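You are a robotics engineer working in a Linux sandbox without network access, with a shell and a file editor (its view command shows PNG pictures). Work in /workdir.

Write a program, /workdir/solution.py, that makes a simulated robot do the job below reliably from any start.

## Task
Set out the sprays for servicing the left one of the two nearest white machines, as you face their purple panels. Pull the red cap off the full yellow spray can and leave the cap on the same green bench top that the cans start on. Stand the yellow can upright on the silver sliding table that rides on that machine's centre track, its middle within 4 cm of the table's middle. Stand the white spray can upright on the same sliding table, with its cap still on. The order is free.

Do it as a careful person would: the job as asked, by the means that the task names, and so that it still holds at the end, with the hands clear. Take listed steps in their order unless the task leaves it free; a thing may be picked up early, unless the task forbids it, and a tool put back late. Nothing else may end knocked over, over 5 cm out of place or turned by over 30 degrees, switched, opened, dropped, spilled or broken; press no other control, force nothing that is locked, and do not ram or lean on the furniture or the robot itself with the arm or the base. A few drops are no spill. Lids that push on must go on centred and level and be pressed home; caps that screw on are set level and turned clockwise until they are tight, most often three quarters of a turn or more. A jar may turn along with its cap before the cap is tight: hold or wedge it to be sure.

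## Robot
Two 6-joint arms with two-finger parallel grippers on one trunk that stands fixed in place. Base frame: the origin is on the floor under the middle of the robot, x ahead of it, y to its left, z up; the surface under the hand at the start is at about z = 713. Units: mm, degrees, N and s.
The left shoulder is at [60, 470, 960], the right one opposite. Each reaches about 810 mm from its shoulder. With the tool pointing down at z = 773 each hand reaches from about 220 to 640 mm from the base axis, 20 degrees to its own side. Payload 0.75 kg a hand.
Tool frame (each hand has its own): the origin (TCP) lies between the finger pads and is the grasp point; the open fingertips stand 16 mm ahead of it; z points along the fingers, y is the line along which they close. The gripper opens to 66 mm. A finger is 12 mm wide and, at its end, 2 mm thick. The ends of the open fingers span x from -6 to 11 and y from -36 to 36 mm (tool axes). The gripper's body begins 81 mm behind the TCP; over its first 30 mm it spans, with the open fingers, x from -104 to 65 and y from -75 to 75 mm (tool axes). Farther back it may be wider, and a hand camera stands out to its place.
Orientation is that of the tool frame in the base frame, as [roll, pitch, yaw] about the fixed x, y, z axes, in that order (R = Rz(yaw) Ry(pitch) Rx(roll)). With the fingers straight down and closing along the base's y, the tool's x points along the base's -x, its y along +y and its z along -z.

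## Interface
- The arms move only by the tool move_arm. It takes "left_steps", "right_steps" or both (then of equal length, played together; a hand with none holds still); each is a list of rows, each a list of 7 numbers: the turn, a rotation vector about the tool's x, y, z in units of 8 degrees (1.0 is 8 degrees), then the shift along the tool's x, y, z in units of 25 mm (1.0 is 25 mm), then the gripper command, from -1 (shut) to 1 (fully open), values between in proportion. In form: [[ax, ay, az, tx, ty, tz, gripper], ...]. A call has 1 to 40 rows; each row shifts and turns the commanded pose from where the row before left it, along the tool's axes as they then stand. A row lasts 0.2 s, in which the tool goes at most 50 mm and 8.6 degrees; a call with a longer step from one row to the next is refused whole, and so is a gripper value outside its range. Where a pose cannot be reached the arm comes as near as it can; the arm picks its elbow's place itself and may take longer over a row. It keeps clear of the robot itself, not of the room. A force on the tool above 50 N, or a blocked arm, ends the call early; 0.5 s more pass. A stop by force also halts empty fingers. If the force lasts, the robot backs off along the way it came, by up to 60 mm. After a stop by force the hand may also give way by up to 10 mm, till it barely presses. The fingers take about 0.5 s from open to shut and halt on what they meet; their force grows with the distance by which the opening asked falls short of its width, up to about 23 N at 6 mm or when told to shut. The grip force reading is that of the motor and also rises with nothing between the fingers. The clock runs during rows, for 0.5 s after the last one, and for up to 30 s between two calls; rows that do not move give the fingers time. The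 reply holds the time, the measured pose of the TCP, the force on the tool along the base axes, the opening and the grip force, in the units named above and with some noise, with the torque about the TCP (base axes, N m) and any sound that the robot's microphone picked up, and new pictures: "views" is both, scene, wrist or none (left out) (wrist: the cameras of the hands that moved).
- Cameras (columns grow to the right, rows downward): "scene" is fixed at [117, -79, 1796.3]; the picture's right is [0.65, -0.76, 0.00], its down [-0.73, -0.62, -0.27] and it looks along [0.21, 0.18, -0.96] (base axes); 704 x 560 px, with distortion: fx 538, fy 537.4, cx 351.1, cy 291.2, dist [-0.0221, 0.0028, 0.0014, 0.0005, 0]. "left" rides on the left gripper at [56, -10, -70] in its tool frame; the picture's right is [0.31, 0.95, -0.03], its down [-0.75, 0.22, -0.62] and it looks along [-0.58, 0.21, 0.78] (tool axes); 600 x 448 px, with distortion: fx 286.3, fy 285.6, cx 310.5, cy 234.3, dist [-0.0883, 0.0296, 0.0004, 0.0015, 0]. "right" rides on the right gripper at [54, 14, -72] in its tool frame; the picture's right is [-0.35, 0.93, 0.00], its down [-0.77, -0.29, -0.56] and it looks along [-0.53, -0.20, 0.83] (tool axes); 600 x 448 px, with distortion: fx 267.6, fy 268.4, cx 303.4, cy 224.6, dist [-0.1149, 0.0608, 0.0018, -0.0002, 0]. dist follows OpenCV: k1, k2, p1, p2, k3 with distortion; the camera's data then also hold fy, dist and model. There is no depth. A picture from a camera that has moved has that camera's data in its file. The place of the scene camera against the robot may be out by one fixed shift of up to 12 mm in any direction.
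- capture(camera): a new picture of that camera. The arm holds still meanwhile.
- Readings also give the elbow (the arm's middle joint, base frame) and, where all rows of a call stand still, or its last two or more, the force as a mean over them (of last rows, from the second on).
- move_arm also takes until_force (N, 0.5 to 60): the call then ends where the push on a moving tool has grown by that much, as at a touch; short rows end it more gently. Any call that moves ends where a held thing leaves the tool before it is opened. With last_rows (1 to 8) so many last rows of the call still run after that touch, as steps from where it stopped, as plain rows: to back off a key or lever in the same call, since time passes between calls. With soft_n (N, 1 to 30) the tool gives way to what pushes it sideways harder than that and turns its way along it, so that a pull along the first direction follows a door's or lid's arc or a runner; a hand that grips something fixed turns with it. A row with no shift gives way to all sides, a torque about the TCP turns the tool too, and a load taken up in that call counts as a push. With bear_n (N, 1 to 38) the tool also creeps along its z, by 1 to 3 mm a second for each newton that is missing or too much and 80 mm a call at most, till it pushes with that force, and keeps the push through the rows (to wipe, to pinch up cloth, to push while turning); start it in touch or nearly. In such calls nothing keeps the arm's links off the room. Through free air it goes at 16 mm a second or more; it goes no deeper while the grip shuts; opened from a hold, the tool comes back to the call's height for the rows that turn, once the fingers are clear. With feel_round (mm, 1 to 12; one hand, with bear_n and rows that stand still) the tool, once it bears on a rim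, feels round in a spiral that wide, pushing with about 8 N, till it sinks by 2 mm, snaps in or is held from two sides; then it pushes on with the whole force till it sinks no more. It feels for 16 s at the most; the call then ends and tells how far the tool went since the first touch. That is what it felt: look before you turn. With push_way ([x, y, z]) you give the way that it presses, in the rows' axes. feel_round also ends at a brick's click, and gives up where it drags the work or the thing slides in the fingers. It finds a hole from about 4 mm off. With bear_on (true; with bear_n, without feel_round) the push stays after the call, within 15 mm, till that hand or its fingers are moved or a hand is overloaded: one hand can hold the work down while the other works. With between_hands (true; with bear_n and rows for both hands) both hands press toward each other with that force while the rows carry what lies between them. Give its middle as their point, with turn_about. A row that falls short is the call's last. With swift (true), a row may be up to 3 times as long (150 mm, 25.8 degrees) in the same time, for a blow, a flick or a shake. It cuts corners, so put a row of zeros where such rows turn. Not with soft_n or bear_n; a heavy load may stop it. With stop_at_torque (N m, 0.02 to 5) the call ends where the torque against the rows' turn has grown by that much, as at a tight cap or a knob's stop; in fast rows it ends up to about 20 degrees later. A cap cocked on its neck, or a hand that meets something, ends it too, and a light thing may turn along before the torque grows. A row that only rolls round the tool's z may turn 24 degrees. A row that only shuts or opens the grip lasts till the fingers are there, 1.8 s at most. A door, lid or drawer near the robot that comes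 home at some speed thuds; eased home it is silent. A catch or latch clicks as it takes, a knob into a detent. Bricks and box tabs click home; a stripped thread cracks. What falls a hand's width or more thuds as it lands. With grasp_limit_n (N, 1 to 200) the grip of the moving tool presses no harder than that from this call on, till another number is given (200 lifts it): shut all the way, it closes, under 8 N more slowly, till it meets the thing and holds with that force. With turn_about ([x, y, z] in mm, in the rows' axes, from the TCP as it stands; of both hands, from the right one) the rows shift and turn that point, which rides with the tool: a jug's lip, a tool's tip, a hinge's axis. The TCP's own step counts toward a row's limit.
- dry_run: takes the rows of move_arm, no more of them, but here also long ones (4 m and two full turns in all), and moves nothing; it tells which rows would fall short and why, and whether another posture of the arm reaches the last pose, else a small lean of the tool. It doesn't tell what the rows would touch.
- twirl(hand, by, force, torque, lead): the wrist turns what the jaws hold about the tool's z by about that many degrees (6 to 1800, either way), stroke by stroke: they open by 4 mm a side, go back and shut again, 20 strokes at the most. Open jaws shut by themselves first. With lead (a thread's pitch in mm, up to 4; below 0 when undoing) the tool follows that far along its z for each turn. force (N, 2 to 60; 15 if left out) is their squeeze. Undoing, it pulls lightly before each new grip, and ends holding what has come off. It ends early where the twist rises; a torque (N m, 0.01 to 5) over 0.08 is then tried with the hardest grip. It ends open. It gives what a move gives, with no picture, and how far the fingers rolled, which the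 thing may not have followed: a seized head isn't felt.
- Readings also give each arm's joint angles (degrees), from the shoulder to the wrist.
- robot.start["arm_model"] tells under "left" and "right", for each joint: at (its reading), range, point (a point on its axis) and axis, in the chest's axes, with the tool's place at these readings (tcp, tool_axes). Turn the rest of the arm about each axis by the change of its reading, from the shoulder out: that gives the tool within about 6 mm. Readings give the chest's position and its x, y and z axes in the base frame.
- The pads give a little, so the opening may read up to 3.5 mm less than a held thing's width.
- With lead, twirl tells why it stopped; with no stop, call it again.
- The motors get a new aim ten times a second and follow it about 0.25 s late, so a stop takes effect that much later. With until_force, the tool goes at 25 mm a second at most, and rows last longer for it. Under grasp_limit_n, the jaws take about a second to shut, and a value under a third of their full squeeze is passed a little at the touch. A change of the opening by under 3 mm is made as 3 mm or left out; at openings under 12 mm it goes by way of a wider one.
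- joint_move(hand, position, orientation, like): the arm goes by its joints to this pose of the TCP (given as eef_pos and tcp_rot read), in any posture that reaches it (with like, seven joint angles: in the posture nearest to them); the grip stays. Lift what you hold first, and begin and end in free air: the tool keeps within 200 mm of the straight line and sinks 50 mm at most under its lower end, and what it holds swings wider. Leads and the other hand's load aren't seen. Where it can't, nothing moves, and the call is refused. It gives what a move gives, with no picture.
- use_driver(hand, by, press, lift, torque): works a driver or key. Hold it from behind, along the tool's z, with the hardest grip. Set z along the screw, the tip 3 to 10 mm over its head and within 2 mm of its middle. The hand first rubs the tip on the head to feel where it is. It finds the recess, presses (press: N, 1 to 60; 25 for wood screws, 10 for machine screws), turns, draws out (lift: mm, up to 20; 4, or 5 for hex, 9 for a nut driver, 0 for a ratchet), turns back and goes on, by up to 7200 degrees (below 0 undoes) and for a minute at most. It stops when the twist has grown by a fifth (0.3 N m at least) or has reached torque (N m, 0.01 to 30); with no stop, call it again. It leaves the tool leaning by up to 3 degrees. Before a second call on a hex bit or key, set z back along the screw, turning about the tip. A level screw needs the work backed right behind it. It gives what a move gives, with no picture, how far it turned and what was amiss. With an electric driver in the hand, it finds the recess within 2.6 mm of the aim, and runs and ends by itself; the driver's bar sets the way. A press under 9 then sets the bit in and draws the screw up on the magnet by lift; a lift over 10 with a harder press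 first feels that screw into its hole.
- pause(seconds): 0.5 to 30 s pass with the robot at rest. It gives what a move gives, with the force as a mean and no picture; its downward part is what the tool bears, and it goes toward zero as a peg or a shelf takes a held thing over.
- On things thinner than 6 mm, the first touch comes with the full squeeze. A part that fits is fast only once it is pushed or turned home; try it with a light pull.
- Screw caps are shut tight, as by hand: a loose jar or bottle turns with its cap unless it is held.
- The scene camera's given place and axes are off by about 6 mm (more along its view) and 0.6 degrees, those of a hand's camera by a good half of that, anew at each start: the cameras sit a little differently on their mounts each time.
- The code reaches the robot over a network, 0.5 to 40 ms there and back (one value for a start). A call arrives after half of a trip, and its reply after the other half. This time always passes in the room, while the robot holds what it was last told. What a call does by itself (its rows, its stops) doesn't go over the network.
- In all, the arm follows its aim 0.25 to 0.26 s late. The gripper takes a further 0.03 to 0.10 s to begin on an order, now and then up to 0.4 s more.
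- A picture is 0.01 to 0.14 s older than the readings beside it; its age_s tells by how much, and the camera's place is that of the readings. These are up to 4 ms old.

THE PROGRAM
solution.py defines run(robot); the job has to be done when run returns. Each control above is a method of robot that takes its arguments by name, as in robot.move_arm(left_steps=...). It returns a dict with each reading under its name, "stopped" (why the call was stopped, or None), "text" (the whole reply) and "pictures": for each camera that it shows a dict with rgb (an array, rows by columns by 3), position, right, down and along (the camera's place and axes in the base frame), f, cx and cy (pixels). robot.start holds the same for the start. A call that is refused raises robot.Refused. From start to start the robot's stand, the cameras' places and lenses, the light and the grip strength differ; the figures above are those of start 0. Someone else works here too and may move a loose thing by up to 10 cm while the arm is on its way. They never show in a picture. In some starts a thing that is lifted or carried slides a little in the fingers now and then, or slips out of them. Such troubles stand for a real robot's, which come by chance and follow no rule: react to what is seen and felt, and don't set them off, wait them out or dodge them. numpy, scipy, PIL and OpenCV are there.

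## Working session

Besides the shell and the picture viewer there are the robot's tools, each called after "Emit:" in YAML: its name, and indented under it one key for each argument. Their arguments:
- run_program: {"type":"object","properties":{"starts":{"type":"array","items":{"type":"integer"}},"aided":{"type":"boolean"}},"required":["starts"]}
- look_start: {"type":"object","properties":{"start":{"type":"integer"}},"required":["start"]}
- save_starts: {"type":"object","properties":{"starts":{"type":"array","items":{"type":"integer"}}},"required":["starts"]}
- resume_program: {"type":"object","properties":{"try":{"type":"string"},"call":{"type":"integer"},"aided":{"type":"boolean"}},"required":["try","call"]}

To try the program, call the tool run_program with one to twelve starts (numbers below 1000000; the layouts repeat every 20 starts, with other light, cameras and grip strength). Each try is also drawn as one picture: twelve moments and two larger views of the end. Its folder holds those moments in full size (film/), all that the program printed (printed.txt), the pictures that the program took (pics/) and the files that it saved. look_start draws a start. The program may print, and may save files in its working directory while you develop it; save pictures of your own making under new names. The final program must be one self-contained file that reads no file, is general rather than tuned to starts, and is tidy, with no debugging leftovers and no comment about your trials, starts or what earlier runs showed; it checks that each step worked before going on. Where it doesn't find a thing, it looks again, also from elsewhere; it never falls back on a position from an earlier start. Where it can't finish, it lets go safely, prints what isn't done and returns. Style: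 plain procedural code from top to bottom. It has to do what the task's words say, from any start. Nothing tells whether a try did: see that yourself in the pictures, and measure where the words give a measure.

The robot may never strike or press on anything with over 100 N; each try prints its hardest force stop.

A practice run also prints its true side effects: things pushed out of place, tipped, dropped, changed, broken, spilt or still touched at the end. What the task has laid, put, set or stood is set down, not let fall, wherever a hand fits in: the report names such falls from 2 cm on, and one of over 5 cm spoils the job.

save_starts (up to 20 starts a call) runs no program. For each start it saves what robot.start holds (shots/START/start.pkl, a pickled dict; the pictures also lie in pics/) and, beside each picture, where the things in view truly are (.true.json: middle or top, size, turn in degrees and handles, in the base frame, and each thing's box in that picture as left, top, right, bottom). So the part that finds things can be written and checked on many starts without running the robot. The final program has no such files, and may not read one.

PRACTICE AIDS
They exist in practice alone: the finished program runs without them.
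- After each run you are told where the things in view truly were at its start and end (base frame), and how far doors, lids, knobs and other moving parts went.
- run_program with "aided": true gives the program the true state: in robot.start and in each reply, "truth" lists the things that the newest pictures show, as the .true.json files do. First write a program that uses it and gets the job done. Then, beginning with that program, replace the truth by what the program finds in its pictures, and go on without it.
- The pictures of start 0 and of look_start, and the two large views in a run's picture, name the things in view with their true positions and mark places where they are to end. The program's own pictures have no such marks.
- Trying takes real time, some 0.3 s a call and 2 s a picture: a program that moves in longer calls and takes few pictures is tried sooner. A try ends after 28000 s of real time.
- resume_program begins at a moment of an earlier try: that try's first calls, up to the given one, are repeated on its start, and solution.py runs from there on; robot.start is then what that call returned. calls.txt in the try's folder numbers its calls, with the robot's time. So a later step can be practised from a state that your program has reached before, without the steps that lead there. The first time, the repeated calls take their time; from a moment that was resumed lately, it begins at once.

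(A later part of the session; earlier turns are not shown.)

```bash
cd /workdir/dev && cat p2.py; cat mk.sh; cat wrap.py
```

```text
def dev(*a): pass
def devlook(*a): pass


# ---------------------------------------------------------------- room to move

def arm_points(arm, q):
    """Points on the hand and under the forearm."""
    shoulder, offsets, _ = arm.errors
    forearm = carry_points(shoulder @ elbow_frame(q + offsets), np.outer((0, 80, 160, 220, 270), (0, 0, 1)))
    return np.vstack([carry_points(tool_at(arm, q), HAND_POINTS), forearm - (0, 0, 35)])


def room_clearance(job, points):
    """About how far the points keep from the bench, the machine and the robot's stand."""
    unit = points / job.scale
    x, y, z = unit.T
    body = np.max([BODY_FRONT - x, abs(y) - BODY_HALF, z - BODY_TOP, (unit - PANEL_FOOT) @ PANEL_OUT - 8], 0)
    table = np.max([abs(x - job.table[0] / job.scale) - TABLE_HALF[0], abs(y) - TABLE_HALF[1], z - TABLE_TOP], 0)
    button = np.linalg.norm(unit - STOP_BUTTON, axis=1) - 40
    own = carry_points(frame(job.calibration[2:5], (0, 0, job.calibration[5])), points)
    stand = np.maximum(own[:, 0] - STAND_FRONT, own[:, 2] - STAND_TOP)
    return min(job.scale * np.min([z, body, table, button, GANTRY_FRONT - x]), stand.min())


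def thing_clearance(thing, points):
    aside = np.linalg.norm(points[:, :2] - thing.shape[:2], axis=1) - thing.shape[2]
    return np.maximum(aside, points[:, 2] - thing.foot - thing.shape[3]).min()


def joint_slack(q):
    return min(((q - JOINT_LOW) / (1, 1, 2.5, 1, 1, 1)).min(), (JOINT_HIGH - q).min())


def clearance(job, arm, q, things):
    points = arm_points(arm, q)
    return min([room_clearance(job, points)] + [thing_clearance(thing, points) for thing in things])


def slack(job, arm, poses, things):
    """The least margin along these poses: to the joints' ends in degrees, to the room in units of 2 mm."""
    least, before = np.inf, None
    for pose in poses:
        q = joints_for(arm, pose)
        least = min(least, joint_slack(q))
        if least < 0 or (before is not None and abs(q - before).max() > 120):
            return min(least, -1)
        least, before = min(least, clearance(job, arm, q, things) / 2), q
    return least


def standing(job, but=None):
    """The things that may be in the way."""
    return [thing for thing in (job.white, job.yellow, job.cap) if thing.measured and thing is not but]


def other_arm_points(job, arm):
    other = job.right if arm is job.left else job.left
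    return arm_points(other, read_joints(other, job.reading))


# ---------------------------------------------------------------- moving

def send(job, arm, rows):
    """Play rows (shift, turn) and keep track of the pose that the arm has been told."""
    for first in range(0, len(rows), 40):
        part = rows[first:first + 40]
        steps = [[*(row[3:] / 8).tolist(), *(row[:3] / 25).tolist(), arm.opening] for row in part]
        job.reading = job.robot.move_arm(**{arm.name + "_steps": steps})
        for row in part:
            arm.aim = arm.aim @ frame(row[:3], row[3:])
        if job.reading["stopped"]:
            arm.aim = read_pose(arm, job.reading)
            if np.any(part):
                raise Trouble(f"the {arm.name} arm was stopped: {job.reading['stopped']}")


def levers(q):
    """The levers, about each joint, of the arm's own weight and of its load."""
    tool = forward(q)
    elbow, tcp, along = np.array([elbow_frame(q)[:2, 3], tool[:2, 3], tool[:2, 2]]) @ heading(q[0])
    wrist = tcp - HAND_LENGTH * along
    own = 0.35 * elbow + 0.45 * wrist + 0.2 * tcp, 0.36 * (wrist - elbow) + 0.16 * (tcp - elbow)
    return np.r_[0, own, 0, 0, 0], np.r_[0, tcp, tcp - elbow, 0, 0, 0]


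def lead(arm, q, way):
    """How far the command must lie beyond q for the joints to get there against their sag and friction."""
    own, load = levers(q)
    sag = arm.sag - 0.0033 * own - 0.0016 * arm.weight * load
    return sag + way * arm.friction * (JOINT_FRICTION + abs(0.0024 * own + 0.0004 * arm.weight * load))


def aim_at(job, arm, postures, pace):
    """Tell the arm these joint angles in turn, at no more than pace mm a row."""
    rows, aim = [], arm.aim
    for q in postures:
        goal = forward(np.clip(q, -174.5, JOINT_HIGH - 0.5))
        step = step_between(aim, goal)
        count = int(max(np.linalg.norm(step[:3]) / pace, np.linalg.norm(step[3:]) / 8)) + 1
        for left in range(count, 0, -1):
            rows.append(step_between(aim, goal) / left)
            aim = aim @ frame(rows[-1][:3], rows[-1][3:])
    send(job, arm, rows)


def play(job, arm, postures, pace=30):
    """Go through these joint angles. Gives the way in which each joint last went."""
    steps = np.diff([read_joints(arm, job.reading), *postures], axis=0)
    if abs(steps).max() > 180:
        raise Trouble(f"the {arm.name} wrist cannot turn that far")
    ways = np.clip(steps / 0.25, -1, 1)
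    aim_at(job, arm, [q + lead(arm, q, way) for q, way in zip(postures, ways)], pace)
    return ways[-1]


def set_fingers(job, arm, opening):
    """Open (1) or shut (-1) the fingers. Gives the gap."""
    arm.opening = float(np.clip(opening, -1, 1))
    send(job, arm, [np.zeros(6)] * 4)
    return job.reading[arm.name + "_finger_gap"]


def joint_line(start, end):
    span = np.linalg.norm(forward(start)[:3, 3] - forward(end)[:3, 3])
    return list(np.linspace(start, end, 2 + int(max(abs(end - start).max() / 6, span / 22)))[1:])


def travel(job, arm, goal):
    """Go to these joint angles through free air, by way of raised postures where that is needed."""
    start, things, other_points = read_joints(arm, job.reading), standing(job), other_arm_points(job, arm)

    def room(q):
        apart = np.linalg.norm(arm_points(arm, q)[:, None] - other_points, axis=2).min()
        return min(clearance(job, arm, q, things), apart - 20)

    needed = min(30, room(start) - 3, room(goal) - 3)
    for lift in ((0, 0), (0, 8), (8, 0), (8, 8), (8, 20), (20, 8), (20, 20), (35, 35)):
        corners = [start, start - (0, lift[0], 0, 0, 0, 0), goal - (0, lift[1], 0, 0, 0, 0), goal]
        path = [q for a, b in zip(corners, corners[1:]) for q in joint_line(a, b)]
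        if min(room(q) for q in path) >= needed:
            play(job, arm, path)
            return
    raise Trouble(f"the {arm.name} arm has no free way")


def nudge(job, arm, goal, learn=0.25):
    """One short move, from which the sag and friction are learnt. Gives what is still missing (x, y, z)."""
    wanted = joints_for(arm, goal)
    way = play(job, arm, [wanted], pace=15)
    miss = learn * np.clip(wanted - read_joints(arm, job.reading), -0.6, 0.6)
    arm.sag = np.clip(arm.sag + miss, -0.7, 0.7)
    arm.friction = np.clip(arm.friction + miss * way, 0.7, 1.4)
    return goal[:3, 3] - tool_now(job, arm)[:3, 3]


def settle(job, arm, goal, across=1.5, tries=6):
    """Nudge until the tool is within across mm of the goal along its closing line, and near it otherwise."""
    for _ in range(tries):
        miss = nudge(job, arm, goal)
        if abs(miss @ goal[:3, 1]) < across and np.linalg.norm(miss) < 2 + across:
            break


def lower(job, arm, goal, height, step):
    """Come down on the goal from height above it. Tells whether nothing held the hand up."""
    for left in np.linspace(height, 0, 1 + int(np.ceil(height / step)))[1:]:
        if nudge(job, arm, raised(goal, left))[2] < -6:
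            return False
    return True


# ---------------------------------------------------------------- looking round

def pick_viewpoint(job, arm, targets, used, obstacles, eye=None):
    """Joint angles, high over the bench and unlike those used, from which the camera sees the targets.

    The camera looks down on them, or from near eye where that is given.
    """
    free, middle, side = unhidden(arm, 66), targets.mean(0), np.sign(arm.shoulder[1])
    now, other_points = read_joints(arm, job.reading), other_arm_points(job, arm)
    low, high = np.sort(VIEWING_RANGE * (-side, 1, 1, -side, 1, -side), axis=0)
    best, best_score = None, -np.inf
    for count in range(1500 if eye is None else 8000):
        q = job.random.uniform(low, high)
        if count > 4000 and best is not None:
            q = np.clip(job.random.normal(best, 2 + count % 12), np.minimum(low, (0, 0, 45, 0, 20, 0)), high)
        camera = tool_at(arm, q) @ arm.errors[2]
        distance = np.linalg.norm(camera[:3, 3] - middle)
        if eye is None:
            cost = abs(distance - 380) / 200 + 3 * max(0, 0.65 - (camera[2, 3] - middle[2]) / distance)
        else:
            cost = np.linalg.norm(camera[:3, 3] - eye) / 80
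        score = (5 * sample(free, project(arm.lens, camera, targets)).mean() - cost - abs(q - now).max() / 300
                 + min([np.linalg.norm((q - u) * (2, 2, 2, 1, 1, 0.5)) for u in used] + [120]) / 100)
        if score > best_score:
            points = arm_points(arm, q)
            if (points[:-5, 2].min() > 330 * job.scale and clearance(job, arm, q, obstacles) > 60
                    and np.linalg.norm(points[:, None] - other_points, axis=2).min() > 100):
                best, best_score = q, score
    if best is None:
        raise Trouble(f"the {arm.name} hand has nowhere to look from")
    used.append(best)
    return best


def find_machine(job):
    """Look down from high up, from one place after another, until the machine is recognised."""
    for arm in (job.right, job.left):
        pose = forward(np.r_[read_joints(arm, job.reading)[0], PARKED[1:]])
        job.reading = job.robot.joint_move(
            hand=arm.name, position=(arm.shoulder + pose[:3, 3]).tolist(),
            orientation=Rotation.from_matrix(pose[:3, :3]).as_euler("xyz", degrees=True).tolist())
        arm.aim = read_pose(arm, job.reading) if job.reading["stopped"] else pose
    play(job, job.right, joint_line(read_joints(job.right, job.reading), PARKED))
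    for q in SEARCH_POSTURES:
        play(job, job.left, joint_line(read_joints(job.left, job.reading), np.array(q, float)))
        if look(job, job.left).matched:
            return
    raise Trouble("the machine was not found")


def calibrate_arm(job, arm):
    """Look at the machine until this arm's camera has recognised it from five places."""
    used = [read_joints(arm, job.reading)]
    for _ in range(10):
        travel(job, arm, pick_viewpoint(job, arm, machine_points(job, job.calibration), used, standing(job)))
        look(job, arm)
        matched = sum(view.arm is arm for view, _ in job.machine_sightings[1:])
        if matched >= 5 and any(seen[0] is arm for seen in job.finger_sightings):
            return
    if matched < 3:
        raise Trouble(f"the {arm.name} camera does not recognise the machine")


def around(thing, reach):
    return np.r_[np.repeat(thing.shape[:2], 2) + (-reach, reach, -reach, reach), thing.foot]


def bench_area(job):
    return job.scale * np.array([BENCH_EDGE, BODY_FRONT, -420, 220, 0])


def table_area(job):
    return np.r_[np.repeat(job.table[:2], 2) + job.scale * np.outer(TABLE_HALF, (-1, 1)).ravel(), job.table[2]]


def area_points(area, heights):
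    return np.array([(x, y, area[4] + z) for x in np.linspace(*area[:2], 4)
                     for y in np.linspace(*area[2:4], 8) for z in heights])


def column_points(xy, low, high):
    return np.array([(*(xy + 45 * heading(angle)), z)
                     for angle in range(0, 360, 90) for z in np.linspace(low, high, 8)])


def recognise(job, views, thing, area):
    """Detect the thing; once the red cap has been pulled at, also tell whether it is on the yellow can."""
    for name in ("yellow can", "open can") if thing is job.yellow and job.cap.measured else (thing.name,):
        thing.name = name
        if detect(job, views, thing, area):
            return True
    return False


def find(job, thing):
    """Look for the thing where it should be, then all over the bench and the table, with either hand."""
    areas = [around(thing, 50), bench_area(job), table_area(job)] if thing.measured else [bench_area(job)]
    thing.seen = False
    for area in areas:
        for arm in (job.right, job.left) if thing is job.cap else (job.left, job.right):
            used = []
            for count in range(1, 4):
                travel(job, arm, pick_viewpoint(job, arm, area_points(area, (0, thing.shape[3])), used, standing(job)))
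                look(job, arm)
                if recognise(job, job.views[-count:], thing, area):
                    break
            travel(job, arm, PARKED)
            if thing.seen:
                return
    raise Trouble(f"the {thing.name} is not seen standing anywhere")


def watch(job, bearing, keep_out=()):
    """A picture of the can in the left hand, taken by the right one from about this bearing."""
    place = load_place(job, job.left)
    eye = np.r_[place[:2] + 360 * heading(bearing), job.table[2] + 240]
    targets = column_points(place[:2], place[2] - 20, place[2] + job.left.load.shape[3])
    travel(job, job.right, pick_viewpoint(job, job.right, targets, [], [*standing(job), *keep_out], eye))
    return make_view(job.right, job.robot.capture(camera="right")["pictures"]["right"], job.reading)


def held_colour(job, view, colour, spots, seats):
    """The colour at spots (angle, width, height) of the can in the left hand, for each (level, pitch, depth)."""
    camera = np.linalg.solve(tool_now(job, job.left), camera_pose(view, job.calibration))
    cameras = np.array([hand_pose((0, 0), level, 0, pitch, depth) for level, pitch, depth in seats]) @ camera
    facing = np.degrees(np.arctan2(cameras[:, 1, 3].mean(), cameras[:, 0, 3].mean()))
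    (angle, width, height), (radius, tall) = np.array(spots).T, job.left.load.shape[2:]
    points = np.c_[radius * width[:, None] * heading(facing + angle), tall * height]
    return sample(view.colours[colour] * view.free, project(view.arm.lens, cameras, points)).mean(1)


def measure_slide(job, view):
    """Tell by its red stripe how far the can has slid down in the left hand."""
    grip, slides = job.left.grip, np.arange(-20, 80)
    stripe = [(angle, 1, KINDS[job.left.load.name].stripe) for angle in range(-50, 51, 10)]
    red = held_colour(job, view, "red", stripe, [(grip.level + slide, grip.pitch, grip.depth) for slide in slides])
    red = gaussian_filter1d(red, 2)
    band = red[10:-10] - np.maximum(red[:-20], red[20:])
    dev("slide", slides[10 + band.argmax()], band.max())
    return slides[10 + band.argmax()] if band.max() > 0.1 else 0


def measure_lean(job, view):
    """Tell by its flanks at which pitch and depth the left hand now has the can."""
    grip, colour = job.left.grip, KINDS[job.left.load.name].colour
    seats = [(grip.level, grip.pitch + turn, grip.depth + shift) for turn in range(-20, 36) for shift in range(-14, 22)]
    inside, outside = (held_colour(job, view, colour, [(angle, width, height) for angle in (-86, 86)
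                                                       for height in np.linspace(0.05, 0.6, 14)], seats)
                       for width in (0.9, 1.1))
    best = (inside - outside).argmax()
    dev("lean", np.subtract(seats[best], (grip.level, grip.pitch, grip.depth)), (inside - outside)[best])
< truncated lines 324-622 >
...the hand up and back."""
    thing, grip = arm.load, arm.grip
    goal = grip_pose(grip, drop.xy, drop.foot, drop.azimuth)
    heights = [np.inf, tool_now(job, arm)[2, 3] - goal[2, 3]]
    ahead = inverse(arm.aim) - landing(arm, goal, heights[-1])
    for height in np.arange(heights[-1] - 5, -130, -5):
        told = landing(arm, goal, height) + ahead
        aim_at(job, arm, [told], 6)
        check_load(job, arm)
        q = read_joints(arm, job.reading)
        heights.append(tool_at(arm, q)[2, 3] - goal[2, 3])
        dev(heights[-1], (told - q)[1], job.reading[arm.name + "_wrist_force"])
        stalled = heights[-3] - heights[-1] < 3 and (told - q)[1] > (0.4 if heights[-1] < 4 else 1)
        if stalled or job.reading[arm.name + "_wrist_force"][2] > 24:
            break
    else:
        raise Trouble(f"nothing took the {thing.name}'s weight")
    arm.weight = 0
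    play(job, arm, [q - (0, 0.05, 0, 0, 0, 0)], 15)
    set_fingers(job, arm, arm.gap / 33 - 0.9)
    set_fingers(job, arm, 1)
    drop.xy, grip.level = load_place(job, arm)[:2], grip.level + max(heights[-1], 0)
    arm.load, thing.shape, thing.foot, thing.seen = None, np.r_[drop.xy, thing.shape[2:]], drop.foot, False
    for pose in exit_poses(thing, grip, drop, 11)[1:]:
        nudge(job, arm, pose)
    if tool_now(job, arm)[2, 3] < pose[2, 3] - 5:
        nudge(job, arm, raised(pose, 5))
    back = np.r_[-(grip.depth + thing.shape[2] + 45) * heading(drop.azimuth), 28]
    play(job, arm, [joints_for(arm, frame(share * back) @ pose) for share in (0.25, 0.5, 0.75, 1)], 15)


def over_table(job, xy, margin):
    return (abs(xy - job.table[:2]) < TABLE_HALF * job.scale - margin).all()


def put_back(job, arm):
    """Stand the load on the table if it is over it, else on the bench."""
    x, y, foot, azimuth = load_place(job, arm)
    drop = SimpleNamespace(xy=np.array([x, y]), foot=0.0, azimuth=azimuth, exit_pitch=arm.grip.pitch)
    if over_table(job, drop.xy, arm.load.shape[2]):
        drop.foot, drop.exit_pitch = job.table[2], 0
    elif foot > HOVER:
        drop.xy, drop.azimuth = arm.grip.lift_at, arm.grip.azimuth
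        carry(job, arm, (*drop.xy, foot, drop.azimuth))
        carry(job, arm, (*drop.xy, HOVER, drop.azimuth), drop)
    set_down(job, arm, drop)


def let_go(job, arm):
    """Put down what the hand holds, open it, draw it clear and park the arm."""
    if arm.load and holds(job, arm):
        put_back(job, arm)
    elif arm.opening < 1 or clearance(job, arm, read_joints(arm, job.reading), standing(job)) < 20:
        arm.load, arm.weight = None, 0
        set_fingers(job, arm, 1)
        here = tool_now(job, arm)
        play(job, arm, [landing(arm, here, height) for height in range(10, 140, 10)], 10)
    travel(job, arm, PARKED)


def lift_can(job, foot, bearing, keep_out=()):
    """Lift the can's foot to this height, and again if it is seen to have slid. Gives the last picture."""
    grip = job.left.grip
    for _ in range(2):
        carry(job, job.left, (*grip.lift_at, foot, grip.azimuth))
        devlook(job, job.left)
        view = watch(job, bearing, keep_out)
        slide = measure_slide(job, view)
        if slide < 8:
            break
        grip.level += slide
    return view


def straighten(job, drop):
    """If the can has shifted or swung in the fingers, bring it upright over the drop, or as near as the arm can."""
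    arm, can, grip = job.left, job.left.load, job.left.grip
    devlook(job, arm)
    pitch, depth = measure_lean(job, watch(job, drop.azimuth - 110))
    foot_behind = depth - grip.depth + grip.level * np.radians(grip.pitch - pitch)
    if foot_behind > 7 or abs(pitch - grip.pitch) > MOST_LEAN:
        grip.pitch, grip.depth = np.clip(grip.pitch, pitch - 3, pitch), depth
        drop.exit_pitch = min(drop.exit_pitch, grip.pitch)
        while slack(job, arm, exit_poses(can, grip, drop, 3), []) < 0 and over_table(job, drop.xy, can.shape[2] + 15):
            drop.xy = drop.xy - 3 * heading(drop.azimuth)
        play(job, arm, [landing(arm, grip_pose(grip, drop.xy, drop.foot, drop.azimuth), HOVER)], 6)


def move_to_table(job, drop):
    """Carry the can in the left hand to the drop, while the right hand watches how it sits in the fingers."""
    arm, can, grip = job.left, job.left.load, job.left.grip
    level = drop.foot + HOVER + 8
    arm.weight = 1
    pitch, depth = measure_lean(job, lift_can(job, can.foot + 20, FROM_OVER_MACHINE))
    if abs(pitch - grip.pitch) > MOST_LEAN or grip.level > can.shape[3] - cap_height(can) - 15:
        grip.pitch, grip.depth = pitch, depth
        carry(job, arm, (*grip.lift_at, can.foot + 20, grip.azimuth))
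        raise Trouble(f"the {can.name} has shifted in the fingers")
    way = [SimpleNamespace(shape=np.r_[xy, 75, level + can.shape[3] + 60], foot=0)
           for xy in np.linspace(grip.lift_at, drop.xy, 5)]
    lift_can(job, level, FROM_OVER_BENCH, way)
    carry(job, arm, (*drop.xy, level, drop.azimuth), drop)
    if can is job.yellow:
        straighten(job, drop)
    set_down(job, arm, drop)
    for hand in (job.right, job.left):
        travel(job, hand, PARKED)


def remove_cap(job):
    """Pull the red cap off with the right hand while the left holds the can down, and put it on the bench."""
    arm, can, cap, hold = job.right, job.yellow, job.cap, tool_now(job, job.left)
    beside = np.r_[bench_area(job)[:2], can.shape[1] - 260, can.shape[1] - 60, 0]
    travel(job, arm, pick_viewpoint(job, arm, area_points(beside, (0,)), [], standing(job)))
    bench_view = look(job, arm)
    for aside in (0, 0, 2.5, -2.5):
        grip, drop = plan_cap(job, bench_view)
        if line_up(job, arm, can, grip) and close_on(job, arm, can, grip, aside):
            cap.shape, cap.measured = np.r_[can.shape[:2], CAP_TO_BODY * can.shape[2], cap_height(can)], True
            clear = grip_pose(grip, can.shape[:2], can.foot + cap_height(can) + 15)
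            nudge(job, job.left, raised(hold, -6), 0)
            play(job, arm, [joints_for(arm, clear)], 5)
            nudge(job, job.left, hold, 0)
            settle(job, arm, clear, 3, 3)
            if holds(job, arm):
                break
            set_fingers(job, arm, 1)
    else:
        raise Trouble("the red cap did not come off")
    can.name, arm.load = "open can", cap
    grip.level, grip.lift_at, grip.azimuth = cap.shape[3] - 3, drop.xy, drop.azimuth
    carry(job, arm, (*drop.xy, can.shape[3] + 18, drop.azimuth))
    carry(job, arm, (*drop.xy, HOVER, drop.azimuth), drop)
    set_down(job, arm, drop)


# ---------------------------------------------------------------- the job

def begin(robot):
    job = SimpleNamespace(robot=robot, reading=robot.start, machine=machine_model(), machine_sightings=[],
                          finger_sightings=[], views=[], random=np.random.default_rng(0))
    for name in HANDS:
        shoulder = np.add(robot.start["chest position"], robot.start["arm_model"][name]["point"][1])
        arm = SimpleNamespace(name=name, shoulder=shoulder, lens=robot.start["pictures"][name], opening=1, gap=0,
                              grip=None, load=None, weight=0, sag=np.zeros(6), friction=np.ones(6))
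        arm.aim = read_pose(arm, robot.start)
        arm.mount = np.linalg.solve(arm.aim, picture_frame(arm, arm.lens))
        setattr(job, name, arm)
    job.prior = np.r_[1, 0, 600, 0, 750, np.zeros(len(SPREAD) - 5)]
    set_calibration(job, job.prior, np.diag(SPREAD ** 2))
    job.white, job.yellow, job.cap = (
        SimpleNamespace(name=name, shape=np.zeros(4), foot=0.0, measured=False, seen=False)
        for name in ("white can", "yellow can", "red cap"))
    return job


def survey(job):
    """Find the machine, calibrate both arms, and find and measure both cans."""
    find_machine(job)
    for arm in (job.left, job.right):
        calibrate_arm(job, arm)
        travel(job, arm, PARKED)
    for can in (job.white, job.yellow):
        if not can.measured:
            can.shape = job.scale * np.array([0, 0, *KINDS[can.name].size])
            detect(job, job.views, can, bench_area(job))
    for can in (job.white, job.yellow):
        if not can.seen:
            find(job, can)


def in_place(job, thing):
    """Whether the thing has been seen where it is to end."""
    if thing is job.cap:
        return thing.seen and thing.foot == 0
    if thing is job.white:
        return thing.seen and thing.foot > 0 and over_table(job, thing.shape[:2], thing.shape[2] / 2)
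    centred = np.linalg.norm(thing.shape[:2] - job.table[:2]) < CENTRE_TOLERANCE
    return thing.seen and thing.foot > 0 and centred and not KINDS[thing.name].capped


def set_out(job, can):
    """Stand the can on the table, the yellow one without its cap, and see that it is there."""
    if not can.seen:
        find(job, can)
    if not in_place(job, can):
        drop = take_can(job, can, white_spots(job) if can is job.white else yellow_spots(job))
        if can.name == "yellow can":
            remove_cap(job)
        move_to_table(job, drop)
        find(job, can)
    if not in_place(job, can):
        raise Trouble(f"the {can.name} does not stand where it should")


def attempt(job, tries, step, *things):
    """Run the step, letting go safely after each failure. Tells whether it worked."""
    for _ in range(tries):
        try:
            step(job, *things)
            return True
        except (Trouble, job.robot.Refused) as trouble:
            print(f"Trouble: {trouble}.")
        for arm in (job.right, job.left):
            try:
                let_go(job, arm)
            except (Trouble, job.robot.Refused) as trouble:
                print(f"Trouble while letting go: {trouble}.")
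    return False


def run(robot):
    job = begin(robot)
    if attempt(job, 2, survey):
        attempt(job, 4, set_out, job.white)
        attempt(job, 4, set_out, job.yellow)
        for thing in (job.white, job.cap):
            if thing.measured:
                attempt(job, 1, find, thing)
    undone = [text for thing, text in ((job.cap, "the red cap is not seen on the bench"),
                                       (job.yellow, "the yellow can is not seen standing at the table's middle"),
                                       (job.white, "the white can is not seen standing on the table"))
              if not in_place(job, thing)]
    print(f"Not done: {'; '.join(undone)}." if undone else "Done: both cans stand on the table, the cap on the bench.")
#!/bin/bash
cd /workdir/dev; cat p1.py p2.py > main.py; cat main.py wrap.py > devsol.py
if [ "$1" = final ]; then cp main.py ../solution.py; else cp devsol.py ../solution.py; fi


# ======== dev wrapper
import pickle, time, traceback, builtins, os
np.set_printoptions(precision=1, suppress=True, linewidth=220)
_LOG = []
_OUT = os.environ.get('DEVOUT', 'out.txt')
def _p(*a):
    with open(_OUT, 'a') as f: builtins.print(*a, file=f)
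def print(*a):
    _p('PRINT', *a); builtins.print(*a)
class _Rec:
    def __init__(s, r): s.r = r; s.start = r.start; s.Refused = r.Refused; _LOG.append(('start', {}, r.start))
    def __getattr__(s, n):
        def f(**k):
            o = getattr(s.r, n)(**k); _LOG.append((n, k, o))
            if o.get('stopped'): _p('STOP', len(_LOG) - 1, o['stopped'])
            for key in o:
                if 'sound' in key or 'heard' in key: _p('SOUND', len(_LOG) - 1, o[key])
            return o
        return f
def _short(o):
    if isinstance(o, SimpleNamespace):
        if hasattr(o, 'errors'): return o.name
        if hasattr(o, 'robot') or hasattr(o, 'colour'): return ''
        if hasattr(o, 'image'): return 'view'
        return '{' + ' '.join(f'{k}={_short(v)}' for k, v in vars(o).items()) + '}'
    if isinstance(o, np.ndarray): return str(o[:3, 3]) if o.shape == (4, 4) else (str(o) if o.size < 8 else '..')
    if isinstance(o, (tuple, list)): return '(' + ' '.join(_short(v) for v in o[:6]) + ')'
    return '%.2f' % o if isinstance(o, (float, np.floating)) else str(o)
def _trace(name, extra=None, args=True):
    if name not in globals(): return
    f = globals()[name]
    def g(*a, **k):
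        t = time.process_time()
        try: o = f(*a, **k)
        except Trouble as e:
            _p(len(_LOG) - 1, name, 'TROUBLE', e); raise
        _p(len(_LOG) - 1, name, _short(a) if args else '', '->', _short(o), extra(o, *a) if extra else '', '[%.1fs]' % (time.process_time() - t)); return o
    globals()[name] = g
def _st(o, job, arm, *a):
    r = job.reading; n = arm.name
    return f"q{read_joints(arm, r).round().astype(int)} F{r[n + '_wrist_force']} gap {r[n + '_finger_gap']}"
def _lk(o, job, arm):
    if not o.matched: return 'NOMATCH q%s' % o.joints.round()
    v, e = job.machine_sightings[-1]; m = edge_misses(arm.lens, camera_pose(v, job.calibration), machine_points(job, job.calibration), e)[e.found]
    c = job.calibration
    return f"n{e.found.sum()} rms {m.std():.2f} f{len(job.finger_sightings)} s {c[0]:.3f} {c[1:6]} {c[ARM_START[arm.name]:][:15]}"
_trace('look', _lk); _trace('nudge', _st, False); _trace('set_fingers', _st); _trace('travel', _st)
for _n in ('fit_can', 'lower', 'plan_can', 'plan_cap', 'white_spots', 'line_up', 'close_on', 'take_can', 'set_down', 'remove_cap', 'find', 'carry', 'let_go', 'bare_share0', 'move_to_table'): _trace(_n, args=False)
_trace('detect', lambda o, job, v, t, *a: _short(t), False)
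def dev(*a): _p(len(_LOG) - 1, 'dev', *map(_short, a))
_TRUE = {}
def _truth(job, arm, tag):
    if 'truth' not in job.robot.start: return
    for n, k, o in _LOG:
        for t in o.get('truth', []):
            if t['name'] == 'first finished robot table': _TRUE.setdefault('t', t)
            if t['name'] == 'lubricant can': _TRUE.setdefault('z', t['foot_top_z'][0])
    o = job.robot.capture(camera=arm.name); _LOG[-1] = ('dev', *_LOG[-1][1:])
    t = _TRUE['t']; F = np.linalg.inv(frame((*t['centre'][:2], _TRUE['z']), (0, 0, np.degrees(np.arctan2(t['axis'][1], t['axis'][0])))))
    T = tool_now(job, arm); az = np.degrees(np.arctan2(T[1, 2], T[0, 2])); H = np.linalg.inv(frame(T[:3, 3], (0, 0, az)))
    for t in o['truth']:
        c = carry_points(F, np.array(t['centre'], float)); h = carry_points(H, c)
        if 'can' in t['name'] and np.linalg.norm(h[:2]) < 70: _p(len(_LOG) - 1, 'TRUE', tag, t['name'], c, 'fwd/left/up', h, 'tilt', t['tilt'], 'gap', job.reading[arm.name + '_finger_gap'])
def _hook(name, before):
    f = globals()[name]
    def g(job, arm, *a, **k):
        if before: _truth(job, arm, name)
        o = f(job, arm, *a, **k)
        if not before: _truth(job, arm, name)
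        return o
    globals()[name] = g
_hook('set_down', True); _hook('devlook', True); _hook('close_on', False)
_run = run
def run(robot):
    try: _run(_Rec(robot))
    except Exception: _p(traceback.format_exc()); builtins.print(traceback.format_exc()[-300:])
    finally:
        if _OUT == 'out.txt': pickle.dump(_LOG, open('log.pkl', 'wb'))
```

```bash
cd /workdir/dev && sed -n 320,625p p2.py
```

```text
                                                       for height in np.linspace(0.05, 0.6, 14)], seats)
                       for width in (0.9, 1.1))
    best = (inside - outside).argmax()
    dev("lean", np.subtract(seats[best], (grip.level, grip.pitch, grip.depth)), (inside - outside)[best])
    tool = tool_now(job, job.left)
    sight = (camera_pose(view, job.calibration) - tool)[:2, 3]
    from_the_side = abs(sight @ tool[:2, 1]) > 0.35 * np.linalg.norm(sight)
    dev("side", abs(sight @ tool[:2, 1]) / np.linalg.norm(sight))
    return seats[best][1:] if from_the_side and (inside - outside)[best] > 0.5 else (grip.pitch, grip.depth)


# ---------------------------------------------------------------- planning the grips

def cap_height(can):
    return (1 - KINDS[can.name].shoulder) * can.shape[3]


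def body_grips(can, pitch):
    """Grips on the can's body, the lowest first: the level over the foot, and the depth between the fingers."""
    _, _, radius, height = can.shape
    depth = np.clip((2 * radius + 11 - GAP_AT_TCP) / GAP_SLOPE, 15, 27)
    return [(height - above, depth) for above in cap_height(can) + np.array([46, 39, 32, 24])
            if depth + heading(pitch) @ (radius, above) < PALM_DEPTH]


def cap_grips(can, pitch):
    """The grip that leaves the fingertips just over the cap's lower rim."""
    cos, sin = heading(pitch)
    return [(can.shape[3] - 3, min(38, (cap_height(can) - 9 - 5 * cos) / sin - 16))]


def spare_width(can, grip):
    """The room between the can and each open finger."""
    return (GAP_AT_TCP + GAP_SLOPE * min(grip.depth, 27)) / 2 - can.shape[2]


def grip_pose(grip, xy, foot, azimuth=None):
    return hand_pose(xy, foot + grip.level, grip.azimuth if azimuth is None else azimuth, grip.pitch, grip.depth)


def finger_drop(depth, pitch):
    """How far the fingers hang below the gripped point, over the can."""
    return max(19, (depth + 16) * np.sin(np.radians(pitch)) + 6)


def approach_poses(thing, grip):
    """The tool's poses for the look from above, for the close look, and just over the thing's widest part."""
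    xy, top = thing.shape[:2], thing.foot + thing.shape[3]
    rim = top if KINDS[thing.name].capped else top - cap_height(thing)
    over = rim + finger_drop(grip.depth, grip.pitch) + 8
    close = over + 5 if grip.pitch > 30 else rim + 10
    return (hand_pose(xy - 100 * heading(grip.azimuth), top + 70, grip.azimuth, 68, 0),
            hand_pose(xy - 70 * heading(grip.azimuth), close, grip.azimuth, grip.pitch, 0),
            hand_pose(xy, over, grip.azimuth, grip.pitch, grip.depth))


def grip_options(job, arm, can, part, pitches, others):
    """For each pitch, the best grip on the can's body or cap, and its slack."""
    options = []
    for pitch in pitches:
        found = []
        for level, depth in (cap_grips if part == "cap" else body_grips)(can, pitch):
            grips = [SimpleNamespace(level=level, depth=depth, pitch=pitch, part=part,
                                     azimuth=-np.sign(arm.shoulder[1]) * turn) for turn in range(10, 125, 5)]
            slacks = [slack(job, arm, [*approach_poses(can, grip)[1:], grip_pose(grip, can.shape[:2], can.foot)],
                            others) for grip in grips]
            best = np.argmax(np.minimum(slacks, 15) - [abs(abs(grip.azimuth) - 88) / 100 for grip in grips])
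            found.append((slacks[best], grips[best]))
            if slacks[best] > 7:
                break
        options += sorted(found, key=lambda option: option[1].level / 5 - option[0])[:1]
    for _, grip in options:
        grip.lift_at = lifting_place(job, arm, can, grip, others) if part == "body" else can.shape[:2]
    return options


def lifting_place(job, arm, can, grip, others):
    """The shoulder is too weak to lift a can far out: the place, nearer along the bench, at which it can."""
    place = can.shape[:2]
    for _ in range(14 if can.foot == 0 else 0):
        nearer = place + (0, 20 * np.sign(arm.shoulder[1]))
        if (levers(joints_for(arm, grip_pose(grip, place, 0)))[0][1] < LIFTING_LEVER
                or slack(job, arm, [grip_pose(grip, can.shape[:2], 0), grip_pose(grip, nearer, 10)], others) < 3):
            break
        place = nearer
    return place


def straight(grip, start, end):
    """The grip's poses from one (x, y, foot, azimuth) to another, without the first."""
    count = 3 + int(np.linalg.norm(np.subtract(end, start)) / 25)
    return [grip_pose(grip, (x, y), foot, azimuth) for x, y, foot, azimuth in np.linspace(start, end, count)[1:]]


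def exit_poses(thing, grip, drop, count):
    """Up along the released thing until the fingers are over its widest part."""
    uncapped = KINDS[thing.name].colour == "warm" and drop.foot > 0
    top = thing.shape[3] - uncapped * cap_height(thing) + finger_drop(grip.depth, drop.exit_pitch)
    return [hand_pose(drop.xy, drop.foot + level, drop.azimuth, pitch, grip.depth) for level, pitch in
            zip(np.linspace(grip.level, top + 6, count), np.linspace(grip.pitch, drop.exit_pitch, count))]


def best_drop(job, can, grip, xy, others):
    """The best way to stand the can at xy on the table with this grip, and its slack."""
    arm, level = job.left, job.table[2] + HOVER + 8
    radial = np.degrees(np.arctan2(*(xy - arm.errors[0][:2, 3])[::-1]))
    options = []
    for azimuth in radial + np.arange(-30, 21, 5):
        for exit_pitch in {grip.pitch, min(grip.pitch, 5), 0}:
            drop = SimpleNamespace(xy=xy, foot=job.table[2], azimuth=azimuth, exit_pitch=exit_pitch)
            margin = min(slack(job, arm, exit_poses(can, grip, drop, 3), others), 15)
            options.append((margin - (grip.pitch - exit_pitch) / 10, drop))
    best = (-np.inf, None)
    for margin, drop in sorted(options, key=lambda option: -option[0]):
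        if margin <= best[0]:
            break
        way = straight(grip, (*grip.lift_at, level, grip.azimuth), (*xy, level, drop.azimuth))[:-1]
        best = max(best, (min(margin, slack(job, arm, way, others)), drop), key=lambda option: option[0])
    return best


def yellow_spots(job):
    """The table's middle, and places a little nearer to the left shoulder, each with its cost."""
    nearer = job.left.errors[0][:2, 3] - job.table[:2]
    return [(job.table[:2] + off * nearer / np.linalg.norm(nearer), cost)
            for off, cost in ((0, 0), (10, 1.25), (20, 2.5), (27, 6))]


def white_spots(job):
    """Places near the table's ends; each costs as much as a can there would hinder the yellow one."""
    room = TABLE_HALF * job.scale - job.white.shape[2] - 15
    grips = grip_options(job, job.left, job.yellow, "body", (8, 18), [])
    spots = []
    for share in [(x, 1) for x in np.linspace(-0.5, 1, 7)] + [(-1, -0.8), (-1, -1), (-0.5, -1), (0, -1)]:
        xy = job.table[:2] + room * share
        there = SimpleNamespace(shape=np.r_[xy, job.white.shape[2:]], foot=job.table[2])
        margin = max(best_drop(job, job.yellow, grip, yellow_spots(job)[1][0], [there])[0] for _, grip in grips)
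        spots.append((xy, -2 * margin))
    return spots


def plan_can(job, can, spots):
    """The grip and the drop that leave the most slack for taking the can to one of the spots."""
    others, options = standing(job, but=can), []
    for pick_margin, grip in grip_options(job, job.left, can, "body", (8, 13, 18, 23), others):
        for xy, cost in spots if pick_margin > 0 else ():
            margin, drop = best_drop(job, can, grip, xy, others)
            if margin > 0:
                cost += abs(grip.pitch - 15) / 10 + grip.level / 5
                options.append((min(pick_margin, margin) + margin / 10 - cost, grip, drop))
    if not options:
        raise Trouble(f"the left hand cannot take the {can.name} to the table")
    return max(options, key=lambda option: option[0])[1:]


def bare_share(job, view, xy):
    """How much of the bench round xy the view shows to be bare."""
    points = np.array([(*(xy + (dx, dy)), 0) for dx in (-35, 0, 35) for dy in range(-60, 41, 20)])
    return sample(view.colours["green"] * view.free,
                  project(view.arm.lens, camera_pose(view, job.calibration), points)).mean()


def plan_cap(job, bench_view):
    """The grip on the red cap, and a bare place for it on the bench to the right of the can."""
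    arm, can, options = job.right, job.yellow, []
    shoulder = can.shape[3] - cap_height(can)
    for pick_margin, grip in grip_options(job, arm, can, "cap", (38, 44, 50, 56, 62), standing(job, but=can)):
        for aside in (110, 130, 170, 210):
            xy = np.array([job.scale * (BENCH_EDGE + BODY_FRONT) / 2, can.shape[1] - aside])
            cost = (abs(aside - 130) / 50 + abs(grip.pitch - 44) / 6 - 2 * min(spare_width(can, grip), 5)
                    - 6 * bare_share(job, bench_view, xy))
            for azimuth in range(60, 125, 5):
                poses = [grip_pose(grip, xy, foot, azimuth) for foot in np.linspace(60, -shoulder, 4)]
                path = np.array([joints_for(arm, pose) for pose in poses])
                hand = carry_points(poses[-1], HAND_POINTS[HAND_POINTS[:, 2] < 0])
                margin = min(pick_margin, *map(joint_slack, path), 90 - abs(np.diff(path, axis=0)).max(),
                             room_clearance(job, hand) / 2, thing_clearance(can, hand) / 2)
                if margin > 0:
                    drop = SimpleNamespace(xy=xy, foot=0.0, azimuth=azimuth, exit_pitch=grip.pitch)
                    options.append((min(margin, 8) - cost - abs(azimuth - grip.azimuth) / 50, grip, drop))
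    if not options:
        raise Trouble("the right hand cannot take the red cap to the bench")
    return max(options, key=lambda option: option[0])[1:]


# ---------------------------------------------------------------- gripping

def look_from_above(job, arm, thing, grip):
    """A picture of the thing from the side of the grip, or from elsewhere if the arm can't get there."""
    pose = approach_poses(thing, grip)[0]
    for flatter in range(0, 25, 5):
        q = joints_for(arm, pose @ frame(turn=(0, -flatter, 0)))
        if joint_slack(q) > 2:
            break
    else:
        targets = column_points(thing.shape[:2], thing.foot, thing.foot + thing.shape[3])
        q = pick_viewpoint(job, arm, targets, [], standing(job))
    travel(job, arm, q)
    return look(job, arm)


def line_up(job, arm, can, grip):
    """Measure the can from above, then sideways from close by. Tells whether it is where the plan has it."""
    planned, sideways = can.shape, np.r_[heading(grip.azimuth + 90), 0, 0]
    lowest = KINDS[can.name].shoulder if grip.part == "cap" else 0
    above = look_from_above(job, arm, can, grip)
    if grip.part == "body":
        can.seen = detect(job, [above], can, around(can, 125))
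        if not can.seen or np.linalg.norm(can.shape - planned) > 12:
            return False
    travel(job, arm, joints_for(arm, approach_poses(can, grip)[1]))
    (rough, _, _), (fine, _, supports) = (
        fit_can(job, views, KINDS[can.name], can.shape, can.foot, np.array([10, 10, 0.3, 1]), lowest)
        for views in ([above], [above, look(job, arm)]))
    if supports.min() < 0.3:
        return False
    can.shape = np.r_[rough[:2], can.shape[2:]] + ((fine - rough) @ sideways) * sideways
    return True


def close_on(job, arm, can, grip, aside):
    """Lower the open fingers over the can, aside mm off its middle, and shut them. Tells whether they hold it."""
    _, close, over = approach_poses(can, grip)
    goal = grip_pose(grip, can.shape[:2], can.foot) @ frame((0, aside, 0))
    height, spare = over[2, 3] - goal[2, 3], spare_width(can, grip)
    play(job, arm, [joints_for(arm, raised(pose, over[2, 3] + 15 - pose[2, 3])) for pose in (close, over)], 15)
    nudge(job, arm, raised(goal, height + 7))
    settle(job, arm, raised(goal, height), max(0.6, spare / 4), 10)
    if lower(job, arm, goal, height, 6 if spare < 5 else 10):
        settle(job, arm, goal, max(1, spare / 4), 3)
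        if grip.part == "body":
            set_fingers(job, arm, 1 - spare / 16)
        arm.gap = set_fingers(job, arm, -1)
        if arm.gap > 2 * can.shape[2] - 22:
            arm.grip = grip
            return True
        set_fingers(job, arm, 1)
    for left in np.arange(over[2, 3] + 30 - tool_now(job, arm)[2, 3], 0, -10)[1:]:
        nudge(job, arm, raised(goal, height + 30 - left))
    return False


def take_can(job, can, spots):
    """Grip the can's body with the left hand. Gives the drop planned for it."""
    for aside in (0, 0, 0, 2.5, -2.5):
        if not can.seen:
            find(job, can)
        grip, drop = plan_can(job, can, spots)
        if line_up(job, job.left, can, grip) and close_on(job, job.left, can, grip, aside):
            job.left.load = can
            return drop
    raise Trouble(f"the {can.name} could not be gripped")


# ---------------------------------------------------------------- carrying and setting down

def holds(job, arm):
    return arm.opening < 0 and job.reading[arm.name + "_finger_gap"] > 5


def check_load(job, arm):
    """Note where the load is; if it is gone, that place is where it was last held."""
    before, arm.gap = arm.gap, job.reading[arm.name + "_finger_gap"]
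    if not holds(job, arm) or arm.gap < before - 12:
        raise Trouble(f"the {arm.load.name} has slipped")
    arm.load.shape = np.r_[load_place(job, arm)[:2], arm.load.shape[2:]]


def load_place(job, arm):
    """Where the hand has its load now: (x, y, foot, azimuth)."""
    tool = tool_now(job, arm)
    x, y, z = carry_points(tool, np.array([FINGER_MIDDLE, 0, -arm.grip.depth]))
    return np.array([x, y, z - arm.grip.level, np.degrees(np.arctan2(tool[1, 2], tool[0, 2]))])


def landing(arm, goal, height):
    """Joint angles about height over the goal, from which the shoulder only has to sink to get there."""
    q = joints_for(arm, goal)
    x, y, z = forward(q)[:3, 3]
    if z < 0:
        return joints_for(arm, raised(goal, height))
    return q - (0, np.degrees(height / np.hypot(x, y)), 0, 0, 0, 0)


def carry(job, arm, place, drop=None):
    """Take the load straight to place (x, y, foot, azimuth); with a drop, end ready to land on it."""
    arm.load.seen = False
    for last_try in (False, False, True):
        path = [joints_for(arm, pose) for pose in straight(arm.grip, load_place(job, arm) + (0, 0, 5, 0), place)]
        if drop:
            path[-1] = landing(arm, grip_pose(arm.grip, drop.xy, drop.foot, drop.azimuth), HOVER)
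        try:
            play(job, arm, path, 14)
            break
        except Trouble:
            check_load(job, arm)
            if last_try:
                raise
    check_load(job, arm)


def set_down(job, arm, drop):
    """Lower the load until it stands, let go, and draw the hand up and back."""
    thing, grip = arm.load, arm.grip
    goal = grip_pose(grip, drop.xy, drop.foot, drop.azimuth)
    heights = [np.inf, tool_now(job, arm)[2, 3] - goal[2, 3]]
```

```bash
cd /workdir/dev && ./mk.sh && python -c "import ast;ast.parse(open('../solution.py').read())" && wc -l main.py && cat sm.py ih.py fx.py tr.sh
```

```text
1419 main.py
# compact summary of runs
import sys,glob,re
for d in sorted(glob.glob(f'/workdir/runs/{sys.argv[1]}_*'),key=lambda x:int(x.split('start')[1])):
    print('==',d.split('/')[-1])
    for l in open(d+'/out.txt'):
        if re.search(sys.argv[2] if len(sys.argv)>2 else 'STOP|SOUND|TROUBLE|PRINT|Error|-> False',l): print('  ',re.sub(r' +',' ',re.sub(r' \[\d+\.\ds\]','',l.rstrip()))[:170])
# pose of the can in the hand through the carry
import sys,glob,re,numpy as np
for d in sorted(glob.glob(f'/workdir/runs/{sys.argv[1]}_*'),key=lambda x:int(x.split('start')[1])):
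    s='';p=0
    for l in open(d+'/out.txt'):
        m=re.search(r'plan_ca(.).*?pitch=(\d+)',l)
        if m: p=m[2] if m[1]=='n' else None
        m=re.search(r'dev slide (\S+) (\S+)',l)
        if m: s+=f'<{m[1]}>' if float(m[2])>.25 else '<?>'
        m=re.match(r'(\d+) TRUE (\w+) (flux cleaner can|lubricant can) \[(.*?)\] fwd/left/up \[(.*?)\] tilt (\d+) gap (\S+)',l)
        if m:
            v=np.array(m[5].split(),float)[[0,2]]
            if m[2]=='close_on':
                if p: ref=v; s+=f" | {m[3][:4]} p{p} d{-v[0]:.0f}"
            else: s+=' (%d %d t%s)'%(*(v-ref).round(),m[6])
    print(d.split('start')[1],s)
# largest forces per run
import sys,glob,pickle,numpy as np
for d in sorted(glob.glob(f'/workdir/runs/{sys.argv[1]}_*'),key=lambda x:int(x.split('start')[1])):
    L=pickle.load(open(d+'/log.pkl','rb')); s=d.split('start')[1]
    for n in ('left','right'):
        F=[(np.linalg.norm(o[n+'_wrist_force']),i) for i,(_,_,o) in enumerate(L) if n+'_wrist_force' in o]
        s+=' %s%.0f@%d'%(n[0],*max(F))
    print(s,end='; ')
#!/bin/bash
awk -v a=$2 -v b=$3 '$1>=a && $1<=b || $1=="PRINT"&&p {print; p=1; next} {p=0}' ../runs/$1/out.txt | grep -E "${4:-.}" | grep -v -E "${5:-nudge|travel|^[0-9]+ look.*rms}" | sed -E 's/ +/ /g; s/ \[[0-9.]+s\]//; s/measured=True//' | cut -c1-140 | uniq
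```

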